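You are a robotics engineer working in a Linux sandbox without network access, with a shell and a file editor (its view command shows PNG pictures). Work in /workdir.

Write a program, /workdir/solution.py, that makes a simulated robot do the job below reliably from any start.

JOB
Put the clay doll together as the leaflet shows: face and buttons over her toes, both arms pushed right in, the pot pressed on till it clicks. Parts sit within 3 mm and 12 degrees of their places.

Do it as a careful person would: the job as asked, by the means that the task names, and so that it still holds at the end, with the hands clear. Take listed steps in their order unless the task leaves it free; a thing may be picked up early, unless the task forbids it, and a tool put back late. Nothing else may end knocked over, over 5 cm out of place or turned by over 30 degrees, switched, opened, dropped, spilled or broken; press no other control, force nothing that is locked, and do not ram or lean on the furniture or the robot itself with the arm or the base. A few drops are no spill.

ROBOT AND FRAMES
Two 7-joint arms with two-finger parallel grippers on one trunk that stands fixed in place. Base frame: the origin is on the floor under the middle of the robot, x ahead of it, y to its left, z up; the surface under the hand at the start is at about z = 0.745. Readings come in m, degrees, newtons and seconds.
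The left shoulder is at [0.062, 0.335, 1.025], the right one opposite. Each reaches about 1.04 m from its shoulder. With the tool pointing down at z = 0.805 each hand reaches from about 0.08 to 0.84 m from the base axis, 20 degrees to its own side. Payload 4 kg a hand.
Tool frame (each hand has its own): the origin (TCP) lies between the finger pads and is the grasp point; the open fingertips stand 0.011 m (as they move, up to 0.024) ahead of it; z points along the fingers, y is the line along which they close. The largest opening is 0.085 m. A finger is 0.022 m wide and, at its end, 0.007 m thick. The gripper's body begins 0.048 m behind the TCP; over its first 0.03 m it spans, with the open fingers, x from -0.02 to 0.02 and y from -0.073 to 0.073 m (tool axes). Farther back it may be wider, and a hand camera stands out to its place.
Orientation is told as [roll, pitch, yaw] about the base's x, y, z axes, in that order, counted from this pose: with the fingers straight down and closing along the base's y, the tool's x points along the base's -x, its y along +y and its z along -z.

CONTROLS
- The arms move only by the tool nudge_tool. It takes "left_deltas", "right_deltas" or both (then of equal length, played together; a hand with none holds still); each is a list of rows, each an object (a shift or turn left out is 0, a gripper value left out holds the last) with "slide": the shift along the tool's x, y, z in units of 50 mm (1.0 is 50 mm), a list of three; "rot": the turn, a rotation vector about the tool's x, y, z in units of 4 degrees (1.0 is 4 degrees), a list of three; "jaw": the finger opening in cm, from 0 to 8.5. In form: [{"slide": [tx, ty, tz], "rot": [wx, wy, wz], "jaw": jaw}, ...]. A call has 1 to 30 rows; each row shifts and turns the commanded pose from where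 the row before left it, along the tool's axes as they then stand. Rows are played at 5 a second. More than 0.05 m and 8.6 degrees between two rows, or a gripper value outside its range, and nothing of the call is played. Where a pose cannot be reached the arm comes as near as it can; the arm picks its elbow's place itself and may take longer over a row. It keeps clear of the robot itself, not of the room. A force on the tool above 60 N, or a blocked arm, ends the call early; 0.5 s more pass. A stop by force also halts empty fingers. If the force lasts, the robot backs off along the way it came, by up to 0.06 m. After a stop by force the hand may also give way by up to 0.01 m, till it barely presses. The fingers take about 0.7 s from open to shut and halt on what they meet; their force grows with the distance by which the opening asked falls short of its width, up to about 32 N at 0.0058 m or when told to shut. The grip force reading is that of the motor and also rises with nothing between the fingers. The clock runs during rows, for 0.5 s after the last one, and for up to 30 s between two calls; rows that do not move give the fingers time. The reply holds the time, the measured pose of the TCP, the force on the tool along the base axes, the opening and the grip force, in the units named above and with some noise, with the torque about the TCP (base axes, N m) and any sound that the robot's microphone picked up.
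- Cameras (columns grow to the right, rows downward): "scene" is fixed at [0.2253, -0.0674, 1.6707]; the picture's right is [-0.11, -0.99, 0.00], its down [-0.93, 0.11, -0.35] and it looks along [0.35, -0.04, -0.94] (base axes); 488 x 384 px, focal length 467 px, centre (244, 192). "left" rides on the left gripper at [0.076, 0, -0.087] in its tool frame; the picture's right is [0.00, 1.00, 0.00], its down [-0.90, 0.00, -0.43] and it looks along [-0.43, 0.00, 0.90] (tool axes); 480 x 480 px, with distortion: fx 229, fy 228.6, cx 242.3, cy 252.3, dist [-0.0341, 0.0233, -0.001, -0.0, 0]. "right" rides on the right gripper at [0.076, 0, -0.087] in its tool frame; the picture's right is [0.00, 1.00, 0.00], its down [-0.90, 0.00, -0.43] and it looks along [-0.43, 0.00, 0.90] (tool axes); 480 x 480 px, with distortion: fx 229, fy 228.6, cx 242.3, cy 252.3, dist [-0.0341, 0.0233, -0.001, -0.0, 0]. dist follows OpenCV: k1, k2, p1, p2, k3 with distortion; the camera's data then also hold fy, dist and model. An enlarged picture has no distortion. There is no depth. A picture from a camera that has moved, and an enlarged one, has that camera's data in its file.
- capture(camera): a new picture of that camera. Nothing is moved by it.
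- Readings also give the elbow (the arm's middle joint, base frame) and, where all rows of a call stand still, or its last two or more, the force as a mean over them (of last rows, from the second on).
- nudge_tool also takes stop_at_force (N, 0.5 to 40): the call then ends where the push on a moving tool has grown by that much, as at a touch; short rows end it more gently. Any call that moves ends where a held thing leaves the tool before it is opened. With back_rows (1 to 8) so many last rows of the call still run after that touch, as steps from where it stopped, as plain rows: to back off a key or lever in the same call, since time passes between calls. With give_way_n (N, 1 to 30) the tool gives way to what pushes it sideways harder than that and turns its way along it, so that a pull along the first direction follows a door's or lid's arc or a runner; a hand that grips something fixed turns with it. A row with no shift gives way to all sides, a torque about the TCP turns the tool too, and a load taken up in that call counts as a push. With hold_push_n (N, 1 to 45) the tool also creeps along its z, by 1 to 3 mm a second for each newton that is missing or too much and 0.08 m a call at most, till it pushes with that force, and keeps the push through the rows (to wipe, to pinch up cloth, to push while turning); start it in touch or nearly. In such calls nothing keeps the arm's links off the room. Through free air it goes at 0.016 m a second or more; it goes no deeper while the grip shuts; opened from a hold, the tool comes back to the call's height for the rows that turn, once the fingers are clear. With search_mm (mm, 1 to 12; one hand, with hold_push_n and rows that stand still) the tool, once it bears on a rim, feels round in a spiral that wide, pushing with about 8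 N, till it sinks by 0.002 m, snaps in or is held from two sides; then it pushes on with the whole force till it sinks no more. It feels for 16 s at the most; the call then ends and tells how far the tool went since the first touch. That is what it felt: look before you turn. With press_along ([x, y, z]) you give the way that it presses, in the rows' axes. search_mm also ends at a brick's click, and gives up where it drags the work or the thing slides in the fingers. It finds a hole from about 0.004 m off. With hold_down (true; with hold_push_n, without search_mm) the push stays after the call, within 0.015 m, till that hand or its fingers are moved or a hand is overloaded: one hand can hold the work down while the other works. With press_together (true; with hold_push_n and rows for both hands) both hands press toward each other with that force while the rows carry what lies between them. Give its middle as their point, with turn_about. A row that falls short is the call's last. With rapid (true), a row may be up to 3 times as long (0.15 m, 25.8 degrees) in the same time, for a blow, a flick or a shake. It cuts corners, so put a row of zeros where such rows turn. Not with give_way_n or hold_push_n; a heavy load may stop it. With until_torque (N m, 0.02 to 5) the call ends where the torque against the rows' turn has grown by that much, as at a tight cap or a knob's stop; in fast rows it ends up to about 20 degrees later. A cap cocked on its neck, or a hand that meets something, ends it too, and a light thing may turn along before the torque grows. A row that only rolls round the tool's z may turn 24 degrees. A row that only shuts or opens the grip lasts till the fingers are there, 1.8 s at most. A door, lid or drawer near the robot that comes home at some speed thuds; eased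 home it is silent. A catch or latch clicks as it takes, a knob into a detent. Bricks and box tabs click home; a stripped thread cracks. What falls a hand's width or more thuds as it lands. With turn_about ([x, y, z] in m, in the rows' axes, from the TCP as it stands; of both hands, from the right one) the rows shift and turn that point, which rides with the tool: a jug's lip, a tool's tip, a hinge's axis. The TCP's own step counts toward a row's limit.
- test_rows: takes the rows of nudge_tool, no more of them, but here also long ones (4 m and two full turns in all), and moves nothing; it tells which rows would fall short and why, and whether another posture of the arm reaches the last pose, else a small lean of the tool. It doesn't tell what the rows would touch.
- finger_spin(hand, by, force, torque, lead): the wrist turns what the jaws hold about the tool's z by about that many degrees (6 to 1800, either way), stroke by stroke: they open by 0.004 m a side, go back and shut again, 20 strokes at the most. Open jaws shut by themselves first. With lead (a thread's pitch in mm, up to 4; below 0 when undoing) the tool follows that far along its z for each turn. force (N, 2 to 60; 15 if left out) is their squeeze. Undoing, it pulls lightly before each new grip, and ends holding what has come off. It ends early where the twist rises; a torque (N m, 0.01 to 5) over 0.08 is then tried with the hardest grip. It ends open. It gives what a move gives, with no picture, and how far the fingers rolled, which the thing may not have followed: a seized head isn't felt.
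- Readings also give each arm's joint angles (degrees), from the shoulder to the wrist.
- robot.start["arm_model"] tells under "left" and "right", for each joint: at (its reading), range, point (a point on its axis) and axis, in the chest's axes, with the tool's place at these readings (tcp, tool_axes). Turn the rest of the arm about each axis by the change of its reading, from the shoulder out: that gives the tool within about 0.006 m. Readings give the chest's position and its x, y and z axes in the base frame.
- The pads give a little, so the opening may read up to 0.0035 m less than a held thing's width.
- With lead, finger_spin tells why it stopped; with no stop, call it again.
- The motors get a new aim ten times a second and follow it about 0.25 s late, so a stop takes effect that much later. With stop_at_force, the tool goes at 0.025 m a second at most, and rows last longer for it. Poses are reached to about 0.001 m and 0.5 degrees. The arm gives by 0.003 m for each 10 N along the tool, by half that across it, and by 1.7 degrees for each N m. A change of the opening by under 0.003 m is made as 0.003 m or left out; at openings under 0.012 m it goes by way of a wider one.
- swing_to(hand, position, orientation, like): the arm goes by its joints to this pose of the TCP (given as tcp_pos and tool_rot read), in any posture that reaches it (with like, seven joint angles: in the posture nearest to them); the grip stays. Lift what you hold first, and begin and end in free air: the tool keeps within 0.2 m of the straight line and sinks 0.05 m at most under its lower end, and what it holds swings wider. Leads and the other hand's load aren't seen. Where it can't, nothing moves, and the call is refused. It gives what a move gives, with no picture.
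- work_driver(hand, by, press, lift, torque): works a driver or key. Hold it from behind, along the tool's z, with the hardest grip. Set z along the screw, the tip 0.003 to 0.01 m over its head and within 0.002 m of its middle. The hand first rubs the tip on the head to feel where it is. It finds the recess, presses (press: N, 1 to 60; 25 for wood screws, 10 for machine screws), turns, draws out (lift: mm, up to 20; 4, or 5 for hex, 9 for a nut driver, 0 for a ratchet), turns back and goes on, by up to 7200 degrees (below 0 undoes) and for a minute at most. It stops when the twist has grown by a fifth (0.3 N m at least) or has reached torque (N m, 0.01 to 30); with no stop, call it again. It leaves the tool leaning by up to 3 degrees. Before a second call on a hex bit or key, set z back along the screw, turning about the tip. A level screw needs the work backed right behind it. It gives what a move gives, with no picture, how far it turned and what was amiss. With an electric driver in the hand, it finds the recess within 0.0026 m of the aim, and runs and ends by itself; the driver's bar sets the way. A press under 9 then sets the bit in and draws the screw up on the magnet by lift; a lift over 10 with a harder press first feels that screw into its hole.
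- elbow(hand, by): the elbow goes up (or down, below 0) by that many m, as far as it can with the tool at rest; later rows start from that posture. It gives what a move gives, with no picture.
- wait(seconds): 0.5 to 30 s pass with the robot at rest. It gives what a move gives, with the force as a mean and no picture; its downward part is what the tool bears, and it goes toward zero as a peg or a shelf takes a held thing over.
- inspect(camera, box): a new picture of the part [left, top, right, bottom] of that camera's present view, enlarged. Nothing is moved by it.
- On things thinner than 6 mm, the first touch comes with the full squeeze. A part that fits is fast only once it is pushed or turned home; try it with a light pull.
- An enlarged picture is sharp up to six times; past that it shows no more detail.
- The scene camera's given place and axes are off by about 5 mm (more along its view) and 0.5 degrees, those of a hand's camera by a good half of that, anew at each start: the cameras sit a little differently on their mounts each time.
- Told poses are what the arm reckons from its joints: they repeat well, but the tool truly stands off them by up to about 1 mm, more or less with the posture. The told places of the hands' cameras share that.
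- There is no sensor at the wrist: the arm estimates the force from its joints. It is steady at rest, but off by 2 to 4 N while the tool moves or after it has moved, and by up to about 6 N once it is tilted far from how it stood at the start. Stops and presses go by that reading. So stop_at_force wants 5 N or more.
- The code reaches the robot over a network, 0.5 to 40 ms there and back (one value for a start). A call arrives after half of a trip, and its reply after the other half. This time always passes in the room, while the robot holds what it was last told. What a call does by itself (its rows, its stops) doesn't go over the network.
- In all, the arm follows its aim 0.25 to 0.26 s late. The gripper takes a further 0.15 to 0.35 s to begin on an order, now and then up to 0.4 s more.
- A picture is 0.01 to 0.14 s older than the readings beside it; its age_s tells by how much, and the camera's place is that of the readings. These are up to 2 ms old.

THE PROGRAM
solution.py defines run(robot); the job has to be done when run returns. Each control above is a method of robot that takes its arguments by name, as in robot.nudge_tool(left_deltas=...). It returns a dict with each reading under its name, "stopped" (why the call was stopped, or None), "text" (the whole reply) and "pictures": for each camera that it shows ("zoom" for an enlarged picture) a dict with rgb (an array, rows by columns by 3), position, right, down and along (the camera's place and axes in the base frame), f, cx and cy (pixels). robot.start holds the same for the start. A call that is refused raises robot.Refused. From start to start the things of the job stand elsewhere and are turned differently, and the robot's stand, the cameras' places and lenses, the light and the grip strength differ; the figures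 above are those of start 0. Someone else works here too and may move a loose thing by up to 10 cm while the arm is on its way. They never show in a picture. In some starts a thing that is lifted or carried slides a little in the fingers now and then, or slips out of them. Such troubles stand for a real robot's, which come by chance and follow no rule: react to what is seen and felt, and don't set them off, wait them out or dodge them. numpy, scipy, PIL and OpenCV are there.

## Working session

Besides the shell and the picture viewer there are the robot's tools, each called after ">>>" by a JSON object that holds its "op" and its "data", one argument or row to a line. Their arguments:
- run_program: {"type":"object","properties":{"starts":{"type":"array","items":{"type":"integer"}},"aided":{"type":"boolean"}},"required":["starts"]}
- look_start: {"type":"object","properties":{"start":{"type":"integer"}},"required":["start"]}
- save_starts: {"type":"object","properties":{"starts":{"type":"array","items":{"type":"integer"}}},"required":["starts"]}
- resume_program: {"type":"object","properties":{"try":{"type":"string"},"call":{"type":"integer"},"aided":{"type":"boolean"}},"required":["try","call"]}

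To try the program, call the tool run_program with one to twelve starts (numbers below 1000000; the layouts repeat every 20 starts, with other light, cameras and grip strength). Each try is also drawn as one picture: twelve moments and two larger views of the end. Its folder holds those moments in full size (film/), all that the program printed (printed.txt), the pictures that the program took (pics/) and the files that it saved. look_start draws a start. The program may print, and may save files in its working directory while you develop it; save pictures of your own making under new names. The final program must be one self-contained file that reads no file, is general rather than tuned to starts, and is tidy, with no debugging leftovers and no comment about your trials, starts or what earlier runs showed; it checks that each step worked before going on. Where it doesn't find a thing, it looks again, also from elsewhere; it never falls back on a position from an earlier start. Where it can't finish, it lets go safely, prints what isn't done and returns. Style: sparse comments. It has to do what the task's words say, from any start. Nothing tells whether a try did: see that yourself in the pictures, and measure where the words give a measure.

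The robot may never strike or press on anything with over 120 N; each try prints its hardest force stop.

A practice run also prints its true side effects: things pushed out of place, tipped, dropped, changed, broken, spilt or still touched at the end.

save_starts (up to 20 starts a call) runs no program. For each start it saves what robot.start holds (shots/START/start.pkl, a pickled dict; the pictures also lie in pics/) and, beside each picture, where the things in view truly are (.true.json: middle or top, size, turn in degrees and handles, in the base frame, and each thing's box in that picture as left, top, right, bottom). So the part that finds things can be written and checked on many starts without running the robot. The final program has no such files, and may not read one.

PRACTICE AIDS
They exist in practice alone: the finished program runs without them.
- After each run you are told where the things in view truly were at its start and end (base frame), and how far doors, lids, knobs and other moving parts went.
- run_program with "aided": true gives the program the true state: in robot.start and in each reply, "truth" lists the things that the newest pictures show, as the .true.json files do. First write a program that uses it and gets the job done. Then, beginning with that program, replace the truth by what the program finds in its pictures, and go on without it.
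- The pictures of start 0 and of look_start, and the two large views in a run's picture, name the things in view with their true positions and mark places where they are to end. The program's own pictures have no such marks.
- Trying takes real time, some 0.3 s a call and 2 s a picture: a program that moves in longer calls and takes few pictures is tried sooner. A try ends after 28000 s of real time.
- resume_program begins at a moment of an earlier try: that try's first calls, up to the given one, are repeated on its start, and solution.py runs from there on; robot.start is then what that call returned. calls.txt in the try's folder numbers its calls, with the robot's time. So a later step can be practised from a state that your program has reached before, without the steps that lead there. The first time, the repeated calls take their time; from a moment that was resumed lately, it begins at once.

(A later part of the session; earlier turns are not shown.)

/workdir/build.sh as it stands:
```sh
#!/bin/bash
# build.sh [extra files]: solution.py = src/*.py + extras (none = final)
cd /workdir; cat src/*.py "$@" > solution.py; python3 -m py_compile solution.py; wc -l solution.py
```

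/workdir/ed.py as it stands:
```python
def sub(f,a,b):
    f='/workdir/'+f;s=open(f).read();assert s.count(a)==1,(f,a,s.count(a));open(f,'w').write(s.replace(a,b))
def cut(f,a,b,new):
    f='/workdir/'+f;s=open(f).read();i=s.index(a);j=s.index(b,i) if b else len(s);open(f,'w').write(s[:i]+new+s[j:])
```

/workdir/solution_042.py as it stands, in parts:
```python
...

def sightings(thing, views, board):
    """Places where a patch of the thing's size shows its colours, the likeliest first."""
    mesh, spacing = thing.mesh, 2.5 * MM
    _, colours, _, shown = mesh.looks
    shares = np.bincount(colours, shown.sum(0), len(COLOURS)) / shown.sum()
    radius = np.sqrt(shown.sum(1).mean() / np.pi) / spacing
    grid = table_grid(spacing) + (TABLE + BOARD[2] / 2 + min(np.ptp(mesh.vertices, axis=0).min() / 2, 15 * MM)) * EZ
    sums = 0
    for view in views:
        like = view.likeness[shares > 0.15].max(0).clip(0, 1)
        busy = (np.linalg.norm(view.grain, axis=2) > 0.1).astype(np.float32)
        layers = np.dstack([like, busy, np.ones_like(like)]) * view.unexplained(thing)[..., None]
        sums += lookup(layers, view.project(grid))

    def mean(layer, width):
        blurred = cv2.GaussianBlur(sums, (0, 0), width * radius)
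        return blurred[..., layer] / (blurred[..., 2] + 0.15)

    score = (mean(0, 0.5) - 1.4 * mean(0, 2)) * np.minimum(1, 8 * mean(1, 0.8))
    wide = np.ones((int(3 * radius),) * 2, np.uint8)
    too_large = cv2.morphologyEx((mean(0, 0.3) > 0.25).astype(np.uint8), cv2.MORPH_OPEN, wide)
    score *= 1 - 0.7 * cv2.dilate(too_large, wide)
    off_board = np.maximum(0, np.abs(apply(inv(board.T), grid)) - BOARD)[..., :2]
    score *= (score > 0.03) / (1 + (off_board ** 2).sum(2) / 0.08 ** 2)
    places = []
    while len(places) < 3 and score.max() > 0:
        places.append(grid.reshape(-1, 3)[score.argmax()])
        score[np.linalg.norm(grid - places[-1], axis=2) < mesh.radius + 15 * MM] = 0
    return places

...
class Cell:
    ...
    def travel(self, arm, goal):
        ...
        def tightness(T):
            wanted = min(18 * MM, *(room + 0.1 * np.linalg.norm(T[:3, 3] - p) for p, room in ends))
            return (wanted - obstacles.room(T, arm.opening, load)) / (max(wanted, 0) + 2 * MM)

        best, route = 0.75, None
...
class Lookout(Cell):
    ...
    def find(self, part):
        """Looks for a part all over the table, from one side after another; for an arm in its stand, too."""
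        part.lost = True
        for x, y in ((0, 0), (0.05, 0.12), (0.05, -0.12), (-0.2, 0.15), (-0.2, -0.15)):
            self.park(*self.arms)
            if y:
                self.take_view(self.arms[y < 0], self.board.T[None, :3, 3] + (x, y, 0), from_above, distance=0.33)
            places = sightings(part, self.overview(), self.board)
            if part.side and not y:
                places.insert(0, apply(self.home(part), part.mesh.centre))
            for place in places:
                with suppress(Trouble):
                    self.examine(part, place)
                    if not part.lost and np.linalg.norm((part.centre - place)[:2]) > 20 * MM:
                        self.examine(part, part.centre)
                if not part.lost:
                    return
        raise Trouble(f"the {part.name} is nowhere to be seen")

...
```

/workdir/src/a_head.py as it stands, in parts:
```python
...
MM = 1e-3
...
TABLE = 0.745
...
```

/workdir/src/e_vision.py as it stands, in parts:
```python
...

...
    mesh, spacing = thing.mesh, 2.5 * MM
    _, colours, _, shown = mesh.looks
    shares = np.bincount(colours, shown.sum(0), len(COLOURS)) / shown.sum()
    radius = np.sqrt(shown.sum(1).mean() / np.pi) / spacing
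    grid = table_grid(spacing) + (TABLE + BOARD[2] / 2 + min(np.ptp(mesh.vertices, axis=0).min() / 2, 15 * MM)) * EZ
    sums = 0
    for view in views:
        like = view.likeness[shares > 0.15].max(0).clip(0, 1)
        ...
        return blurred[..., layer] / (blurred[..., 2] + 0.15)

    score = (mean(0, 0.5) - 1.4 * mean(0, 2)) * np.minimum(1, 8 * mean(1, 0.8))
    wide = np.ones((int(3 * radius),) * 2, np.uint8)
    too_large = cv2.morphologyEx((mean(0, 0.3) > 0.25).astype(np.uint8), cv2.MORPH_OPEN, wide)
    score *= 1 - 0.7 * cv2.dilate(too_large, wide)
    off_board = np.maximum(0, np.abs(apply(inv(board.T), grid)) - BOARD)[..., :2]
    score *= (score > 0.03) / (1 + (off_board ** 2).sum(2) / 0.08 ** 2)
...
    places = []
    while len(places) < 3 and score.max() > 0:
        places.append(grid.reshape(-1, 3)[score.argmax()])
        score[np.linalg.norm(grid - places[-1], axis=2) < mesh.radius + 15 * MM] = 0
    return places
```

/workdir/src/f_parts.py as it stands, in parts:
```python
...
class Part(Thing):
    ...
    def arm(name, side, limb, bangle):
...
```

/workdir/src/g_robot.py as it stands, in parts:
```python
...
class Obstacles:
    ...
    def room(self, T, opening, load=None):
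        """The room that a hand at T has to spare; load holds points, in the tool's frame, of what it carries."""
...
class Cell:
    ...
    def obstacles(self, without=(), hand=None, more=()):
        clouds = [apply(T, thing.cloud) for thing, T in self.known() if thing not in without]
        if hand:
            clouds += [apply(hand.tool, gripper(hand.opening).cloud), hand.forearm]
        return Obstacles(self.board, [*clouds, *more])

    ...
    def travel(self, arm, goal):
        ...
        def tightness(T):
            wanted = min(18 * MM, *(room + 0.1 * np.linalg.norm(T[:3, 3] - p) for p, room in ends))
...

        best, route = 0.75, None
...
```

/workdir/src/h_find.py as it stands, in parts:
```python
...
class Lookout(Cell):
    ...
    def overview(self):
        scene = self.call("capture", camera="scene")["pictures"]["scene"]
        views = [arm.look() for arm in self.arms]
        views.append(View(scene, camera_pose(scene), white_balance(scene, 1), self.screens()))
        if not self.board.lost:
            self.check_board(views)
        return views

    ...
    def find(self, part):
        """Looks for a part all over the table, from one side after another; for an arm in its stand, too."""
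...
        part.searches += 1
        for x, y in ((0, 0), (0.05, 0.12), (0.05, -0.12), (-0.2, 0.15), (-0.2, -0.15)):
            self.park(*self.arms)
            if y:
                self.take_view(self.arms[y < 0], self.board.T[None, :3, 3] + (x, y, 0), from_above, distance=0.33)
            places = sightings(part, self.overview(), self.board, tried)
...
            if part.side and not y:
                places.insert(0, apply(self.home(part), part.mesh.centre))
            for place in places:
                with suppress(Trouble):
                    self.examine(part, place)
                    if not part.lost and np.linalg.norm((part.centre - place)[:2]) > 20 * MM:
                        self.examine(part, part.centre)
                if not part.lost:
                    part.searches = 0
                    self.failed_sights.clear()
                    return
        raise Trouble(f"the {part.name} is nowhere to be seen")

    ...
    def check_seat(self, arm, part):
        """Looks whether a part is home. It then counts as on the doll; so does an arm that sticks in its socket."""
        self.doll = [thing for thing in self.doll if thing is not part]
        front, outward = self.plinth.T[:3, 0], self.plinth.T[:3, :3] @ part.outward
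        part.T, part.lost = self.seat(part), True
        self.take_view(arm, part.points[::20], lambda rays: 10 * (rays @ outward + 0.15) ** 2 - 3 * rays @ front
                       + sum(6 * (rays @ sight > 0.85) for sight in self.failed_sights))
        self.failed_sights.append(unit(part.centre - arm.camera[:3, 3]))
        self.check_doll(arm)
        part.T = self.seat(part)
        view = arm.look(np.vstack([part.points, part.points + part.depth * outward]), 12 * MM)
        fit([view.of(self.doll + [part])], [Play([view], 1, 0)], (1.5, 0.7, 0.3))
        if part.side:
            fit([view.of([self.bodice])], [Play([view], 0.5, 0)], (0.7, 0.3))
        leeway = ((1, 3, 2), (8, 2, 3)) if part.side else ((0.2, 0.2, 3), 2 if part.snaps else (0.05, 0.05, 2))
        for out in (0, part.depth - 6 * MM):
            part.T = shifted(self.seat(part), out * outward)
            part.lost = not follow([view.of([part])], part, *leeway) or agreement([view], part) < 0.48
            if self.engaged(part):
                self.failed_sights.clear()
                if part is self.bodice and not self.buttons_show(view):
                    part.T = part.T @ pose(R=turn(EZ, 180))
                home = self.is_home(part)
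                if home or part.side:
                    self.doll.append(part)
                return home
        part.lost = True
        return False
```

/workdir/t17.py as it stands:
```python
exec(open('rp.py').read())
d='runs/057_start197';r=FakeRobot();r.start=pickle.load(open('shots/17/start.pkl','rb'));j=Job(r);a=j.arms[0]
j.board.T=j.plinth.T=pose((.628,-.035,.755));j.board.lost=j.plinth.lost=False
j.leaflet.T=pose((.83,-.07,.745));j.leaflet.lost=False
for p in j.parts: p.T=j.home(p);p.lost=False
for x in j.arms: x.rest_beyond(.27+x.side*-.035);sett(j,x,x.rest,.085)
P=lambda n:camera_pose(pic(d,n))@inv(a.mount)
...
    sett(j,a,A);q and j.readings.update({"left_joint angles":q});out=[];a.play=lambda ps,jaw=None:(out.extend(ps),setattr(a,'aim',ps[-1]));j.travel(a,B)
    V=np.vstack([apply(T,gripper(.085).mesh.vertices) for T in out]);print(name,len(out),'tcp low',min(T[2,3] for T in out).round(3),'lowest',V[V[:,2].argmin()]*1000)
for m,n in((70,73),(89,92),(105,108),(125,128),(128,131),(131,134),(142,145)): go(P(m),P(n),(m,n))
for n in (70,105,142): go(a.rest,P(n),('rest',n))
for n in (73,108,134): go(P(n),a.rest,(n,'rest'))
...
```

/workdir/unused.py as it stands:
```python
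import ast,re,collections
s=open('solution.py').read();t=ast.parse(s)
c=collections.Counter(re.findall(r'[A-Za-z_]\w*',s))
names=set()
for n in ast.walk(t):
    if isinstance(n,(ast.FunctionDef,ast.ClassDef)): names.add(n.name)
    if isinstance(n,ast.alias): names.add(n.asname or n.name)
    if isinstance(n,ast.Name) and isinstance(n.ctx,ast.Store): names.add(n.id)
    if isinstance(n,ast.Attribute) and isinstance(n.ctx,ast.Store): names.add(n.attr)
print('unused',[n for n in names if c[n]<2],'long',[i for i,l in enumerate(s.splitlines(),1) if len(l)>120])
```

>>> {"op": "resume_program", "data": {
  "try": "057_start197",
  "call": 128
}}

```text
start 197: the program ran to its end; ended at 359 s after 21 calls; force stops 0; side effects: none; picture: runs/058_start197/film.png
truly, at the start (base frame, m): doll skirt middle [0.678, 0.09, 0.788], turned -90.0 degrees; doll belt middle [0.573, 0.17, 0.767], turned -90.0 degrees; doll bodice middle [0.678, 0.17, 0.779], turned -90.0 degrees; doll necklace middle [0.573, 0.09, 0.766], turned -90.0 degrees; doll head middle [0.378, 0.168, 0.761], turned 3.0 degrees; head pad middle [0.573, -0.24, 0.766], turned -90.0 degrees; raised arm middle [0.678, -0.214, 0.83], turned -90.0 degrees; lowered arm middle [0.67, -0.253, 0.789], turned -90.0 degrees; doll pot middle [0.726, -0.094, 0.767], turned -173.0 degrees; doll plinth middle [0.628, -0.035, 0.835], turned -90.0 degrees; doll board middle [0.628, -0.035, 0.778], turned -90.0 degrees
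truly, at the end (base frame, m): doll skirt middle [0.678, 0.09, 0.788], turned -90.0 degrees; doll belt middle [0.573, 0.17, 0.767], turned -90.0 degrees; doll bodice middle [0.678, 0.17, 0.779], turned -90.0 degrees; doll necklace middle [0.573, 0.09, 0.766], turned -90.0 degrees; doll head middle [0.378, 0.168, 0.761], turned 3.0 degrees; head pad middle [0.573, -0.24, 0.766], turned -90.0 degrees; raised arm middle [0.678, -0.214, 0.83], turned -90.0 degrees; lowered arm middle [0.67, -0.253, 0.789], turned -90.0 degrees; doll pot middle [0.726, -0.094, 0.767], turned -173.0 degrees; orange t-shirt middle [0.786, 0.398, 0.775], its own corners (two of the hem, then the upper outer ends) [[0.697, 0.369, 0.746], [0.775, 0.394, 0.747], [0.832, 0.301, 0.746], [0.715, 0.48, 0.746]], the middle of its top edge [0.861, 0.382, 0.75], 22% lying open; doll plinth middle [0.628, -0.035, 0.835], turned -90.0 degrees; doll board middle [0.628, -0.035, 0.778], turned -90.0 degrees; doll leaflet middle [0.891, -0.1, 0.878], turned -92.0 degrees
0 [0.72  0.348 0.869] [ 0.18 -0.18 -0.97] [   8.   52.   32.   66.  -42.   65. -105.] [0.679 0.319 0.856] [-0.9 -0.1 -0.8]
4 [0.715 0.342 0.852] [ 0.15 -0.19 -0.97] [  7.  53.  30.  65. -40.  65. -86.] [0.668 0.33  0.836] [-0.5  0.3 -1.1]
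8 [0.714 0.338 0.839] [ 0.12 -0.2  -0.97] [  5.  54.  25.  63. -36.  64. -68.] [0.666 0.343 0.82 ] [-1.   0.1  0.3]
12 [0.715 0.332 0.829] [ 0.11 -0.21 -0.97] [  3.  55.  20.  62. -33.  64. -50.] [0.673 0.353 0.808] [-1.  -2.1 -1.9]
16 [0.719 0.327 0.826] [ 0.11 -0.22 -0.97] [  1.  56.  16.  61. -30.  63. -32.] [0.688 0.361 0.804] [-0.6 -0.7 -1.7]
20 [0.727 0.322 0.826] [ 0.13 -0.23 -0.96] [ -1.  56.  10.  60. -26.  61. -14.] [0.712 0.365 0.802] [-1.6 -0.4 -1.2]
24 [0.738 0.318 0.832] [ 0.15 -0.24 -0.96] [ -3.  56.   6.  59. -23.  60.   4.] [0.719 0.359 0.807] [-1.3 -1.6 -1.6]
28 [0.752 0.315 0.841] [ 0.19 -0.26 -0.95] [ -6.  56.   0.  58. -20.  58.  22.] [0.75  0.361 0.817] [-0.7 -0.8 -2.2]
32 [0.77  0.316 0.859] [ 0.25 -0.28 -0.93] [ -9.  55.  -6.  57. -16.  55.  44.] [0.789 0.36  0.839] [-0.9 -1.1 -3.2]
36 [0.786 0.317 0.876] [ 0.3  -0.29 -0.91] [-11.  55. -10.  56. -13.  54.  58.] [0.747 0.286 0.861] [ 0.4 -0.5 -0.4]
```

```bash
cd /workdir && ./build.sh; ls -t runs | head -2
```

```text
2192 solution.py
058_start197
057_start197
```

```bash
cd /workdir && cat > e.py <<'EOF'
from ed import *
sub('src/g_robot.py','''            return (wanted - obstacles.room(T, arm.opening, load)) / (max(wanted, 0) + 2 * MM)
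''','''            sag = min(TABLE + 0.14, *(p[2] for p, _ in ends)) - T[2, 3]
            return max(sag / 0.03, (wanted - obstacles.room(T, arm.opening, load)) / (max(wanted, 0) + 2 * MM))
''')
sub('src/e_vision.py','''def sightings(thing, views, board):
    """Places where a patch of the thing's size shows its colours, the likeliest first."""''','''def sightings(thing, views, board, tried):
    """Places where a patch of the thing's size shows its colours, the likeliest first. Tried ones count less."""''')
sub('src/e_vision.py','''    places = []
    while len(places) < 3''','''    for place in tried:
        score[np.linalg.norm(grid - place, axis=2) < mesh.radius + 15 * MM] *= 0.3
    places = []
    while len(places) < 3''')
sub('src/h_find.py','''        part.lost = True
        part.searches += 1
''','''        part.lost, tried = True, []
        part.searches += 1
''')
sub('src/h_find.py','''sightings(part, self.overview(), self.board)
''','''sightings(part, self.overview(), self.board, tried)
            tried += places
''')
EOF
python3 e.py; ./build.sh && python3 unused.py; sed -i 's/def go(A,B,name):/def go(A,B,name,q=None):/; s/    sett(j,a,A);out=\[\]/    sett(j,a,A);q and j.readings.update({"left_joint angles":q});out=[]/' t17.py; echo "go(P(128),P(131),'real',[8,52,32,66,-42,65,-105])" >> t17.py; ./py t17.py; cat dbg.py
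```

```text
2196 solution.py
unused ['run'] long []
(70, 73) 41 tcp low 0.862 lowest [694.95 374.56 835.33]
(89, 92) 30 tcp low 0.862 lowest [680.34 383.79 835.13]
(105, 108) 42 tcp low 0.869 lowest [739.43 298.85 855.64]
(125, 128) 30 tcp low 0.862 lowest [690.19 373.76 835.2 ]
(128, 131) 35 tcp low 0.865 lowest [721.41 355.62 838.42]
(131, 134) 42 tcp low 0.87 lowest [803.39 367.72 856.12]
(142, 145) 42 tcp low 0.869 lowest [686.17 300.89 855.61]
('rest', 70) 35 tcp low 0.874 lowest [686.2  323.23 859.  ]
('rest', 105) 35 tcp low 0.875 lowest [751.38 286.73 859.78]
('rest', 142) 36 tcp low 0.875 lowest [698.92 289.45 860.23]
(73, 'rest') 40 tcp low 0.876 lowest [666.6  320.48 861.44]
(108, 'rest') 41 tcp low 0.878 lowest [730.26 304.63 863.09]
(134, 'rest') 41 tcp low 0.878 lowest [724.45 304.15 863.77]
real 47 tcp low 0.875 lowest [694.15 378.74 851.48]

# ---- development only
import resource,time,pickle,traceback,sys
np.set_printoptions(precision=2,suppress=True,linewidth=200)
D=dict(cell=None,n=0,calls=0,verbose=0,pics=1,truth={})
def log(*a): print(f"[{D['calls']} {D['cell'].readings['time']:.0f}s]",*a,flush=True)
def ypr(T): return Rotation.from_matrix(T[:3,:3]).as_euler('xyz',degrees=True)
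def draw(v):
    im=(255*(v.rgb[...,::-1]/255.)**.75).astype(np.uint8).copy()
    for g in v.groups:
      for t in g:
        for p,o in zip(v.project(v.outline(t)[0]),v.support(t)): cv2.circle(im,tuple(np.rint(p*8).astype(int)),6,(0,255,0) if o else (255,255,0),-1,cv2.LINE_AA,3)
    return im
def shot(views,tag):
    if not D['pics']: return
    ims=[cv2.resize(draw(v),(480,480)) for v in views];cols=min(len(ims),6);ims+=[ims[0]*0]*(-len(ims)%cols)
    cv2.imwrite(f"d{D['calls']:04d}_{D['n']:03d}_{tag.replace(' ','_')}.jpg",np.vstack([np.hstack(ims[k:k+cols]) for k in range(0,len(ims),cols)]));D['n']+=1
def tru(t):
    for n,x in D['truth'].items():
        if n.endswith(t.name): return f"TRUE d{(t.centre-x['centre'])*1000} yaw {x['yaw']+90} tilt {x['tilt']}"
    return ''
def desc(t): return f"{t.name} {t.T[:3,3]*1000} {ypr(t.T)} {tru(t)}"
def wrap(owner,name,after=None,before=None):
    f=owner[name] if isinstance(owner,dict) else getattr(owner,name)
    def g(*a,**k):
        if before: before(*a,**k)
        try: r=f(*a,**k)
        except Trouble as e:
            if not hasattr(e,'told'): e.told=1;log('TROUBLE in',name,':',e);D['args']=[x for x in a if isinstance(x,np.ndarray)];save_state(D['cell'],'')
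            raise
        if after: after(r,*a,**k)
        return r
    if isinstance(owner,dict): owner[name]=g
    else: setattr(owner,name,g)
wrap(Cell,'__init__',lambda r,s,*a:D.update(cell=s))
def _call(r,s,c,**k):
    D['calls']+=1
    for t in r.get('truth') or []: D['truth'][t['name']]=t
    ex={k:v for k,v in r.items() if k=='heard' or 'reach' in k or k=='stopped' and v}
    if ex: log('  !',c,ex)
wrap(Cell,'call',_call)
def _play(r,a,poses,jaw=None):
    if D['verbose'] or np.abs(a.force).max()>9 and sys._getframe(3).f_code.co_name not in('step','close_in') or sys._getframe(3).f_code.co_name=='draw_out' and np.abs(a.force).max()>4.5: log('   ',a.name[0],sys._getframe(2).f_code.co_name,len(poses),a.tool[:3,3]*1000,'off',(a.tool[:3,3]-a.aim[:3,3])*1000,f'{gap(a.tool,a.aim)[1]:.1f}','F',a.force,'w',a.opening)
wrap(Arm,'play',_play)
def _travel(r,s,a,goal):
    q=a.chain.postures(goal[None]);z=goal[:3,2]
    if D['verbose']>=0: log('  travel',a.name,goal[:3,3]*1000,f'az {np.degrees(np.arctan2(z[1],z[0])):.0f} tilt {np.degrees(np.arccos(-z[2])):.0f} cam {goal[2,0]:.1f}',np.degrees(a.joints).round(),np.degrees(q[0][0]-a.joints).round(),q[1])
wrap(Cell,'travel',_travel)
wrap(Cell,'take_view')
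def _present(r,views,t):
    log('present' if r else 'ABSENT',f'{agreement(views,t):.2f} {colouring(views,t):.2f}',desc(t));shot(views,t.name)
wrap(globals(),'present',_present)
wrap(globals(),'sightings',lambda r,t,views,l:(log('sightings',t.name,np.array(r)*1000),shot(views,'over')))
wrap(Lookout,'calibrate',lambda r,s,a:(log('trim',a.name,a.trim[:3,3]*1000,ypr(a.trim),np.array([agreement([v],g[0]) for v in r for g in v.groups])),shot(r,'fingers')))
wrap(Lookout,'inspect_kit',lambda r,s,f:[log('trim',a.name,a.trim[:3,3]*1000,ypr(a.trim)) for a in s.arms]+[])
wrap(Lookout,'find_leaflet',lambda r,s,views:(log(desc(s.board),desc(s.leaflet)),shot([v.of([s.leaflet],[s.board]) for v in views],'leaflet')))
def _rel(r,f,now,*k):
    if not now: return
    s=f.job;p=f.part;R=inv(s.seat(p))@p.T;views=f.own_views+f.side_views+now
    log('  REL',R[:3,3]*1000,ypr(R),'doll',ypr(s.plinth.T)[2].round(1),tru(s.plinth));shot(views,'rel')
wrap(Fitting,'fit_views',_rel)
def _step(r,f,way,offset=0,steering=0):
    a=f.arm;m=(a.tool-f.station(f.out))[:3,3]*1000;x=''
    if f.part.side and D['truth']:
        b,p=D['truth']['doll bodice'],D['truth'][f.part.name];x=f"bod {(b['centre']-f.job.parts[2].centre)*1000} t{b['tilt']} rel {np.subtract(p['centre'],b['centre'])*1000} H {f.helper.force} tilt {p['tilt']} yaw {p['yaw']-b['yaw']:.0f} w {a.opening*1000:.1f} by {(b['centre']-f.job.parts[2].centre)[1]*1000:.0f}"
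    log(f'   out {f.out*1000:.1f} push {f.push:.1f} miss',m.round(1),f'{gap(a.tool,f.station(0))[1]:.1f} F',a.force,x)
wrap(Fitting,'step',_step)
def _close(r,q,way,wiggle=0):
    j=q.job;x='';T=D['truth']
    if T:
        b=T['doll bodice'];x=f"t{b['tilt']} y{b['yaw']+90:.0f} "+' '.join(f"{np.subtract(T[n]['centre'],b['centre'])*1000} t{T[n]['tilt']} y{T[n]['yaw']-b['yaw']:.0f}" for n in('raised arm','lowered arm') if np.linalg.norm(np.subtract(T[n]['centre'],b['centre']))<.07)
    log(f"   gain {q.gain*1000:.1f} push {q.push:.1f}{'~' if wiggle else ''}",*((q.tips-q.start)*1000).round(1),*[f'{a.opening*1000:.1f}' for a in j.arms],x)
wrap(Squeeze,'close_in',_close)
def _grasp(s,a,p,g,w,play):
    z=(p.T@g)[:3,2];log('GRASP',p.name,a.name,f'az {np.degrees(np.arctan2(z[1],z[0])):.0f} tilt {np.degrees(np.arccos(-z[2])):.0f}','axis',g[:3,1],'centre in tool',apply(inv(g),p.mesh.centre)*1000)
wrap(Handler,'grasp',lambda r,s,a,*k:log('  shut',a.opening,a.force),_grasp)
import glob,os
def save_state(j,tag):
    st=dict(start=j.robot.start,readings={k:v for k,v in j.readings.items() if k!='pictures'},things={t.name:(t.T,t.lost) for t in (j.board,j.leaflet,j.plinth,*j.parts)},
      doll=[t.name for t in j.doll],arms=[(a.aim,a.trim,a.gains,a.load and a.load.name,a.grip) for a in j.arms],calls=D['calls'],truth=D['truth'],args=D.get('args'))
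    pickle.dump(st,open(f"state_{D['calls']}.pkl",'wb'));tag and log('=== SAVED',tag)
class Proxy:
    def __init__(s,r,start): s.r,s.start=r,start
    def __getattr__(s,k): return getattr(s.r,k)
def restore(st,robot):
    j=Job0(Proxy(robot,st['start']));j.readings.update(st['readings']);by={t.name:t for t in (j.board,j.leaflet,j.plinth,*j.parts)}
    for n,(T,l) in st['things'].items(): by[n].T,by[n].lost=T,l
    j.doll=[by[n] for n in st['doll']]
    for a,(a.aim,a.trim,a.gains,l,a.grip) in zip(j.arms,st['arms']): a.load=by.get(l);a.free_force=a.force;a.rest_beyond(0.27+a.side*j.board.T[1,3])
    D.update(calls=st['calls'],truth=st['truth']);j.survey=lambda:None
    return j
wrap(Job,'survey',lambda r,j:save_state(j,'survey'))
wrap(Job,'put_on',lambda r,j,p:D.get('saved')==D['calls'] or (save_state(j,p.name),D.update(saved=D['calls'])))
Job0=Job
def Job(robot):
    s=robot.start
    if s['time']<1: return Job0(robot)
    for f in sorted(glob.glob('/workdir/runs/*/state_*.pkl'),key=os.path.getmtime)[::-1]:
        st=pickle.load(open(f,'rb'));r=st['readings']
        if abs(r['time']-s['time'])<3 and all(np.abs(np.subtract(r[h+'_joint angles'],s[h+'_joint angles'])).max()<0.5 for h in HANDS):
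            print('restored',f);return restore(st,robot)
    raise SystemExit('no state')
wrap(Lookout,'check_seat',lambda r,s,a,p:log('SEAT',p.name,r,np.array(s.misfit(p))*[1000,1000,1]))
wrap(Handler,'take_off',lambda r,*a:log('TAKEN OFF',r));wrap(Lookout,'doll_shift',lambda r,s,v:(log('  shift',r if r is None else r*1000),r is None and shot([v],'shift')))
for n in('put_down','hand_over','find','find_doll'): wrap(Job0,n,None,lambda *a,n=n:log('>>>',n.upper()))
wrap(Job0,'put_on');wrap(Fitting,'carry_out')
wrap(Fitting,'brace',lambda r,f:log('  braced',f.helper.opening,f.helper.force,f.arm.force))
run0=run
def run(robot):
    t=time.time();out=sys.stdout;sys.stdout=open('log.txt','w')
    try: run0(robot)
    except Exception: traceback.print_exc(file=sys.stdout);raise
    finally:
        sys.stdout.close();sys.stdout=out
        print(' | '.join(l.strip()[:70].replace('Trying again: ','') for l in open('log.txt') if l[0] not in '[ ')[-500:],f'{time.time()-t:.0f}s cpu {time.process_time():.0f}s {resource.getrusage(0).ru_maxrss//1024}MB')
```

```bash
cd /workdir && sed -i "s/lambda r,t,views,l:(log('sightings'/lambda r,t,views,*l:(log('sightings'/" dbg.py && ./build.sh dbg.py
```

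```text
2311 solution.py
```

>>> {"op": "run_program", "data": {
  "starts": [193,188,213,217,201,202]
}}

```text
start 193: the program ran to its end; ended at 1242 s after 786 calls; force stops 0; side effects: none; picture: runs/059_start193/film.png
truly, at the start (base frame, m): doll skirt middle [0.528, 0.09, 0.788], turned -90.0 degrees; doll belt middle [0.423, 0.17, 0.767], turned -90.0 degrees; doll bodice middle [0.528, 0.17, 0.779], turned -90.0 degrees; doll necklace middle [0.423, 0.09, 0.766], turned -90.0 degrees; doll head middle [0.571, -0.068, 0.772], turned 153.0 degrees; head pad middle [0.423, -0.24, 0.766], turned -90.0 degrees; raised arm middle [0.528, -0.214, 0.83], turned -90.0 degrees; lowered arm middle [0.52, -0.253, 0.789], turned -90.0 degrees; doll pot middle [0.455, -0.164, 0.767], turned -146.0 degrees; doll plinth middle [0.478, -0.035, 0.835], turned -90.0 degrees; doll board middle [0.478, -0.035, 0.778], turned -90.0 degrees; doll leaflet middle [0.73, -0.087, 0.878], turned -88.0 degrees; orange t-shirt middle [0.621, 0.404, 0.777], its own corners (two of the hem, then the upper outer ends) [[0.542, 0.4, 0.746], [0.614, 0.408, 0.746], [0.67, 0.306, 0.746], [0.566, 0.481, 0.746]], the middle of its top edge [0.705, 0.382, 0.75], 20% lying open
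truly, at the end (base frame, m): doll skirt middle [0.476, -0.034, 0.794], turned -91.0 degrees; doll belt middle [0.476, -0.034, 0.823], turned -91.0 degrees; doll bodice middle [0.476, -0.034, 0.843], turned -91.0 degrees; doll necklace middle [0.476, -0.034, 0.862], turned -91.0 degrees; doll head middle [0.481, -0.034, 0.883], turned -91.0 degrees; head pad middle [0.476, -0.034, 0.903], turned -91.0 degrees; raised arm middle [0.477, -0.012, 0.877], turned -92.0 degrees; lowered arm middle [0.467, -0.056, 0.834], turned -92.0 degrees; doll pot middle [0.476, -0.034, 0.92], turned 154.0 degrees; orange t-shirt middle [0.621, 0.404, 0.777], its own corners (two of the hem, then the upper outer ends) [[0.542, 0.4, 0.746], [0.614, 0.408, 0.746], [0.67, 0.306, 0.746], [0.566, 0.481, 0.746]], the middle of its top edge [0.705, 0.382, 0.75], 20% lying open; doll plinth middle [0.476, -0.034, 0.835], turned -91.0 degrees; doll board middle [0.478, -0.035, 0.778], turned -90.0 degrees; doll leaflet middle [0.73, -0.087, 0.878], turned -88.0 degrees
The doll is together. 1764s cpu 191s 348MB

start 188: the program ran to its end; ended at 1220 s after 777 calls; force stops 0; side effects: none; picture: runs/059_start188/film.png
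truly, at the start (base frame, m): doll skirt middle [0.528, 0.09, 0.788], turned -90.0 degrees; doll belt middle [0.423, 0.17, 0.767], turned -90.0 degrees; doll bodice middle [0.528, 0.17, 0.779], turned -90.0 degrees; doll necklace middle [0.423, 0.09, 0.766], turned -90.0 degrees; doll head middle [0.277, 0.059, 0.761], turned 50.0 degrees; head pad middle [0.423, -0.24, 0.766], turned -90.0 degrees; raised arm middle [0.528, -0.214, 0.83], turned -90.0 degrees; lowered arm middle [0.52, -0.253, 0.789], turned -90.0 degrees; doll pot middle [0.579, -0.105, 0.767], turned -142.0 degrees; orange t-shirt middle [0.621, 0.405, 0.777], its own corners (two of the hem, then the upper outer ends) [[0.542, 0.4, 0.746], [0.614, 0.408, 0.746], [0.67, 0.306, 0.746], [0.566, 0.482, 0.746]], the middle of its top edge [0.705, 0.382, 0.75], 20% lying open; doll plinth middle [0.478, -0.035, 0.835], turned -90.0 degrees; doll board middle [0.478, -0.035, 0.778], turned -90.0 degrees; doll leaflet middle [0.724, -0.041, 0.878], turned -88.0 degrees
truly, at the end (base frame, m): doll skirt middle [0.48, -0.032, 0.794], turned -90.0 degrees; doll belt middle [0.48, -0.032, 0.823], turned -90.0 degrees; doll bodice middle [0.48, -0.032, 0.843], turned -90.0 degrees; doll necklace middle [0.48, -0.032, 0.862], turned -90.0 degrees; doll head middle [0.485, -0.032, 0.883], turned -90.0 degrees; head pad middle [0.48, -0.032, 0.903], turned -89.0 degrees; raised arm middle [0.481, -0.008, 0.876], turned -91.0 degrees; lowered arm middle [0.472, -0.054, 0.835], turned -89.0 degrees; doll pot middle [0.48, -0.032, 0.92], turned -147.0 degrees; orange t-shirt middle [0.621, 0.405, 0.777], its own corners (two of the hem, then the upper outer ends) [[0.542, 0.4, 0.746], [0.614, 0.408,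 0.746], [0.67, 0.306, 0.746], [0.566, 0.482, 0.746]], the middle of its top edge [0.705, 0.382, 0.75], 20% lying open; doll plinth middle [0.48, -0.032, 0.835], turned -90.0 degrees; doll board middle [0.478, -0.035, 0.778], turned -90.0 degrees; doll leaflet middle [0.724, -0.041, 0.878], turned -88.0 degrees
The doll is together. 1687s cpu 201s 356MB

start 213: the program ran to its end; ended at 1346 s after 818 calls; force stops 0; side effects: none; picture: runs/059_start213/film.png
truly, at the start (base frame, m): doll skirt middle [0.528, 0.09, 0.788], turned -90.0 degrees; doll belt middle [0.423, 0.17, 0.767], turned -90.0 degrees; doll bodice middle [0.528, 0.17, 0.779], turned -90.0 degrees; doll necklace middle [0.423, 0.09, 0.766], turned -90.0 degrees; doll head middle [0.571, -0.068, 0.772], turned 153.0 degrees; head pad middle [0.423, -0.24, 0.766], turned -90.0 degrees; raised arm middle [0.528, -0.214, 0.83], turned -90.0 degrees; lowered arm middle [0.52, -0.253, 0.789], turned -90.0 degrees; doll pot middle [0.455, -0.164, 0.767], turned -146.0 degrees; doll plinth middle [0.478, -0.035, 0.835], turned -90.0 degrees; doll board middle [0.478, -0.035, 0.778], turned -90.0 degrees; doll leaflet middle [0.73, -0.087, 0.878], turned -88.0 degrees
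truly, at the end (base frame, m): doll skirt middle [0.478, -0.035, 0.794], turned -93.0 degrees; doll belt middle [0.478, -0.035, 0.823], turned -93.0 degrees; doll bodice middle [0.478, -0.035, 0.843], turned -95.0 degrees; doll necklace middle [0.478, -0.035, 0.862], turned -95.0 degrees; doll head middle [0.483, -0.035, 0.883], turned -95.0 degrees; head pad middle [0.478, -0.035, 0.903], turned -95.0 degrees; raised arm middle [0.48, -0.012, 0.876], turned -94.0 degrees; lowered arm middle [0.468, -0.057, 0.835], turned -92.0 degrees; doll pot middle [0.478, -0.035, 0.92], turned 154.0 degrees; orange t-shirt middle [0.621, 0.405, 0.777], its own corners (two of the hem, then the upper outer ends) [[0.542, 0.4, 0.746], [0.614, 0.408, 0.746], [0.67, 0.306, 0.746], [0.566, 0.482, 0.746]], the middle of its top edge [0.705, 0.382, 0.75], 20% lying open; doll plinth middle [0.478, -0.035, 0.835], turned -93.0 degrees; doll board middle [0.478, -0.035, 0.778], turned -90.0 degrees; doll leaflet middle [0.73, -0.087, 0.878], turned -88.0 degrees
the head isn't where it was. | The doll is together. 1828s cpu 221s 358MB

start 217: the program ran to its end; ended at 1313 s after 803 calls; force stops 0; side effects: none; picture: runs/059_start217/film.png
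truly, at the start (base frame, m): doll skirt middle [0.678, 0.09, 0.788], turned -90.0 degrees; doll belt middle [0.573, 0.17, 0.767], turned -90.0 degrees; doll bodice middle [0.678, 0.17, 0.779], turned -90.0 degrees; doll necklace middle [0.573, 0.09, 0.766], turned -90.0 degrees; doll head middle [0.378, 0.168, 0.761], turned 3.0 degrees; head pad middle [0.573, -0.24, 0.766], turned -90.0 degrees; raised arm middle [0.678, -0.214, 0.83], turned -90.0 degrees; lowered arm middle [0.67, -0.253, 0.789], turned -90.0 degrees; doll pot middle [0.726, -0.094, 0.767], turned -173.0 degrees; doll plinth middle [0.628, -0.035, 0.835], turned -90.0 degrees; doll board middle [0.628, -0.035, 0.778], turned -90.0 degrees; doll leaflet middle [0.891, -0.1, 0.878], turned -92.0 degrees; orange t-shirt middle [0.771, 0.405, 0.777], its own corners (two of the hem, then the upper outer ends) [[0.692, 0.4, 0.746], [0.764, 0.408, 0.746], [0.82, 0.306, 0.746], [0.716, 0.482, 0.746]], the middle of its top edge [0.855, 0.382, 0.75], 20% lying open
truly, at the end (base frame, m): doll skirt middle [0.631, -0.036, 0.794], turned -92.0 degrees; doll belt middle [0.631, -0.036, 0.823], turned -92.0 degrees; doll bodice middle [0.631, -0.036, 0.843], turned -92.0 degrees; doll necklace middle [0.631, -0.036, 0.862], turned -92.0 degrees; doll head middle [0.636, -0.036, 0.883], turned -92.0 degrees; raised arm middle [0.633, -0.013, 0.876], turned -93.0 degrees; lowered arm middle [0.622, -0.058, 0.835], turned -90.0 degrees; doll pot middle [0.631, -0.036, 0.92], turned -154.0 degrees; doll plinth middle [0.631, -0.036, 0.835], turned -92.0 degrees; orange t-shirt middle [0.771, 0.405, 0.777], its own corners (two of the hem, then the upper outer ends) [[0.692, 0.4, 0.746], [0.764, 0.408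, 0.746], [0.82, 0.306, 0.746], [0.716, 0.482, 0.746]], the middle of its top edge [0.855, 0.382, 0.75], 20% lying open; doll board middle [0.628, -0.035, 0.778], turned -90.0 degrees
The doll is together. 1845s cpu 201s 358MB

start 201: the program ran to its end; ended at 1314 s after 813 calls; force stops 0; side effects: none; picture: runs/059_start201/film.png
truly, at the start (base frame, m): doll skirt middle [0.628, 0.09, 0.788], turned -90.0 degrees; doll belt middle [0.523, 0.17, 0.767], turned -90.0 degrees; doll bodice middle [0.628, 0.17, 0.779], turned -90.0 degrees; doll necklace middle [0.523, 0.09, 0.766], turned -90.0 degrees; doll head middle [0.727, 0.021, 0.761], turned -47.0 degrees; head pad middle [0.523, -0.24, 0.766], turned -90.0 degrees; raised arm middle [0.628, -0.214, 0.83], turned -90.0 degrees; lowered arm middle [0.62, -0.253, 0.789], turned -90.0 degrees; doll pot middle [0.647, -0.138, 0.767], turned -77.0 degrees; doll plinth middle [0.578, -0.035, 0.835], turned -90.0 degrees; doll board middle [0.578, -0.035, 0.778], turned -90.0 degrees
truly, at the end (base frame, m): doll skirt middle [0.579, -0.038, 0.794], turned -89.0 degrees; doll belt middle [0.58, -0.038, 0.823], turned -89.0 degrees; doll bodice middle [0.579, -0.038, 0.843], turned -90.0 degrees; doll necklace middle [0.579, -0.038, 0.862], turned -90.0 degrees; doll head middle [0.584, -0.038, 0.883], turned -90.0 degrees; raised arm middle [0.58, -0.015, 0.876], turned -93.0 degrees; lowered arm middle [0.571, -0.061, 0.835], turned -88.0 degrees; doll pot middle [0.579, -0.038, 0.92], turned -20.0 degrees; doll plinth middle [0.579, -0.038, 0.835], turned -89.0 degrees; orange t-shirt middle [0.721, 0.404, 0.777], its own corners (two of the hem, then the upper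 outer ends) [[0.642, 0.4, 0.746], [0.714, 0.408, 0.746], [0.77, 0.306, 0.746], [0.666, 0.481, 0.746]], the middle of its top edge [0.805, 0.382, 0.75], 20% lying open; doll board middle [0.578, -0.035, 0.778], turned -90.0 degrees
The doll is together. 1839s cpu 204s 371MB

start 202: the program ran to its end; ended at 1278 s after 797 calls; force stops 0; side effects: none; picture: runs/059_start202/film.png
truly, at the start (base frame, m): doll skirt middle [0.678, 0.14, 0.788], turned -90.0 degrees; doll belt middle [0.573, 0.22, 0.767], turned -90.0 degrees; doll bodice middle [0.678, 0.22, 0.779], turned -90.0 degrees; doll necklace middle [0.573, 0.14, 0.766], turned -90.0 degrees; doll head middle [0.623, -0.103, 0.772], turned -19.0 degrees; head pad middle [0.573, -0.19, 0.766], turned -90.0 degrees; raised arm middle [0.678, -0.164, 0.83], turned -90.0 degrees; lowered arm middle [0.67, -0.203, 0.789], turned -90.0 degrees; doll pot middle [0.709, -0.031, 0.767], turned -13.0 degrees; doll plinth middle [0.628, 0.015, 0.835], turned -90.0 degrees; doll board middle [0.628, 0.015, 0.778], turned -90.0 degrees
truly, at the end (base frame, m): doll skirt middle [0.628, 0.013, 0.794], turned -87.0 degrees; doll belt middle [0.628, 0.013, 0.823], turned -87.0 degrees; doll bodice middle [0.628, 0.013, 0.843], turned -87.0 degrees; doll necklace middle [0.628, 0.013, 0.862], turned -87.0 degrees; doll head middle [0.633, 0.013, 0.883], turned -87.0 degrees; head pad middle [0.628, 0.013, 0.903], turned -87.0 degrees; raised arm middle [0.628, 0.035, 0.877], turned -90.0 degrees; lowered arm middle [0.622, -0.01, 0.835], turned -84.0 degrees; doll pot middle [0.629, 0.012, 0.92], turned -9.0 degrees; doll plinth middle [0.629, 0.012, 0.835], turned -87.0 degrees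; doll board middle [0.628, 0.015, 0.778], turned -90.0 degrees; orange t-shirt middle [0.771, 0.454, 0.777], its own corners (two of the hem, then the upper outer ends) [[0.692, 0.45, 0.746], [0.764, 0.458, 0.746], [0.82, 0.356, 0.746], [0.716, 0.531, 0.746]], the middle of its top edge [0.855, 0.432, 0.75], 20% lying open
The doll is together. 1826s cpu 197s 358MB
```

```bash
cd /workdir && ./build.sh; grep -h "SEAT.*arm\|TROUBLE\|stopped" runs/059_start*/log.txt | head -60
```

```text
2196 solution.py
[628 991s] SEAT raised arm False [4.8  0.22 0.92]
[717 1128s] SEAT lowered arm False [5.76 0.36 2.17]
[773 1211s] SEAT raised arm True [0.13 0.5  1.95]
[776 1214s] SEAT lowered arm True [0.45 0.32 1.56]
[632 1007s] SEAT raised arm False [6.31 0.5  3.12]
[720 1144s] SEAT lowered arm False [6.68 0.97 3.05]
[780 1230s] SEAT raised arm True [0.71 0.88 4.19]
[783 1233s] SEAT lowered arm True [0.32 0.14 1.18]
[664 1073s] SEAT raised arm False [5.16 0.92 1.95]
[755 1218s] SEAT lowered arm True [0.47 0.54 0.97]
[809 1305s] SEAT raised arm True [-0.02  0.55  1.33]
[812 1307s] SEAT lowered arm True [0.44 0.51 1.94]
[630 1017s] SEAT raised arm False [7.38 1.07 4.71]
[724 1169s] SEAT lowered arm True [0.32 0.23 1.02]
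[792 1267s] SEAT raised arm True [0.57 0.83 2.26]
[795 1270s] SEAT lowered arm True [0.93 0.32 5.97]
[371 599s] TROUBLE in grasp : the head isn't where it was
[666 1107s] SEAT raised arm False [6.67 0.56 3.59]
[753 1246s] SEAT lowered arm False [6.69 0.31 0.83]
[812 1334s] SEAT raised arm True [0.37 1.13 1.42]
[815 1337s] SEAT lowered arm True [0.7  0.43 1.74]
[646 1068s] SEAT raised arm False [6.45 1.23 2.8 ]
[735 1211s] SEAT lowered arm False [5.56 0.23 2.42]
[798 1303s] SEAT raised arm True [0.36 1.4  1.92]
[801 1306s] SEAT lowered arm True [0.01 0.09 3.71]
```

```bash
cd /workdir && ./build.sh && python3 unused.py && cp solution.py solution_060.py
for d in runs/059_*; do grep "gain" $d/log.txt | tail -4 | cut -c1-90; echo; done
```

```text
2196 solution.py
unused ['run'] long []
[753 1180s]    gain 15.3 push 23.7 [ 0.2 -7.  -0.6] [0.6 8.3 0.1] 8.0 0.0 
[754 1181s]    gain 15.4 push 25.0 [ 0.3 -6.9 -0.7] [ 0.5  8.5 -0. ] 8.0 0.0 
[755 1182s]    gain 15.4 push 27.8 [ 0.2 -6.7 -0.6] [ 1.3  8.6 -0.1] 8.0 0.0 
[756 1182s]    gain 15.4 push 28.7 [ 0.2 -6.6 -0.5] [ 1.5  8.7 -0.2] 8.5 0.0 

[760 1199s]    gain 18.0 push 20.2 [ 0.3 -8.5 -0.3] [ 0.4  9.5 -0. ] 8.1 0.0 
[761 1200s]    gain 18.1 push 23.1 [ 0.3 -8.4 -0.2] [0.7 9.7 0.1] 8.1 0.0 
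[762 1200s]    gain 18.1 push 25.9 [ 0.5 -8.3 -0.2] [0.7 9.8 0.1] 8.1 0.0 
[763 1201s]    gain 18.2 push 29.7 [ 0.7 -8.3 -0.1] [1.  9.9 0.1] 8.1 0.0 

[788 1272s]    gain 7.8 push 23.5 [ 1.2 -6.   0.3] [ 1.1  1.8 -0.4] 8.1 0.0 
[789 1273s]    gain 7.8 push 25.0 [ 1.1 -6.   0.3] [ 1.   1.8 -0.4] 8.1 0.0 
[790 1274s]    gain 7.9 push 27.5 [ 1.3 -6.   0.3] [ 1.5  1.9 -0.4] 8.1 0.0 
[791 1274s]    gain 8.0 push 28.6 [ 1.2 -5.9  0.3] [ 1.6  2.1 -0.4] 8.1 0.0 

[771 1234s]    gain 12.4 push 34.6 [ 1.2 -9.7 -0.1] [0.4 2.7 0.1] 8.0 0.0 
[772 1235s]    gain 12.5 push 36.8 [ 1.4 -9.8 -0.1] [ 0.6  2.7 -0.1] 8.0 0.0 
[773 1236s]    gain 12.6 push 39.9 [ 1.6 -9.8 -0.1] [ 0.8  2.8 -0.2] 8.0 0.0 
[774 1236s]    gain 12.7 push 41.4 [ 1.5 -9.8 -0.2] [ 1.   2.9 -0.2] 8.0 0.0 

[792 1302s]    gain 17.0 push 28.7 [ 0.  -8.8 -1.4] [ 1.1  8.1 -0.1] 8.0 0.0 
[793 1303s]    gain 17.2 push 28.3 [-0.1 -8.5 -1.3] [ 1.3  8.6 -0.2] 8.0 0.0 
[794 1304s]    gain 17.3 push 28.9 [-0.1 -8.6 -1.2] [ 1.3  8.6 -0.2] 8.0 0.0 
[795 1304s]    gain 17.3 push 29.9 [-0.  -8.3 -1.2] [ 1.3  8.9 -0.2] 8.0 0.0 

[777 1270s]    gain 15.4 push 27.9 [ 0.2 -7.9 -0.5] [ 2.   7.4 -0. ] 7.9 0.0 
[778 1271s]    gain 15.5 push 29.3 [-0.  -7.9 -0.5] [ 2.1  7.6 -0.1] 7.9 0.0 
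[779 1271s]    gain 15.6 push 28.4 [-0.2 -7.8 -0.6] [ 1.9  7.7 -0.1] 7.9 0.0 
[780 1272s]    gain 15.6 push 29.0 [-0.1 -7.6 -0.6] [ 1.7  7.9 -0.1] 7.9 0.0 
```

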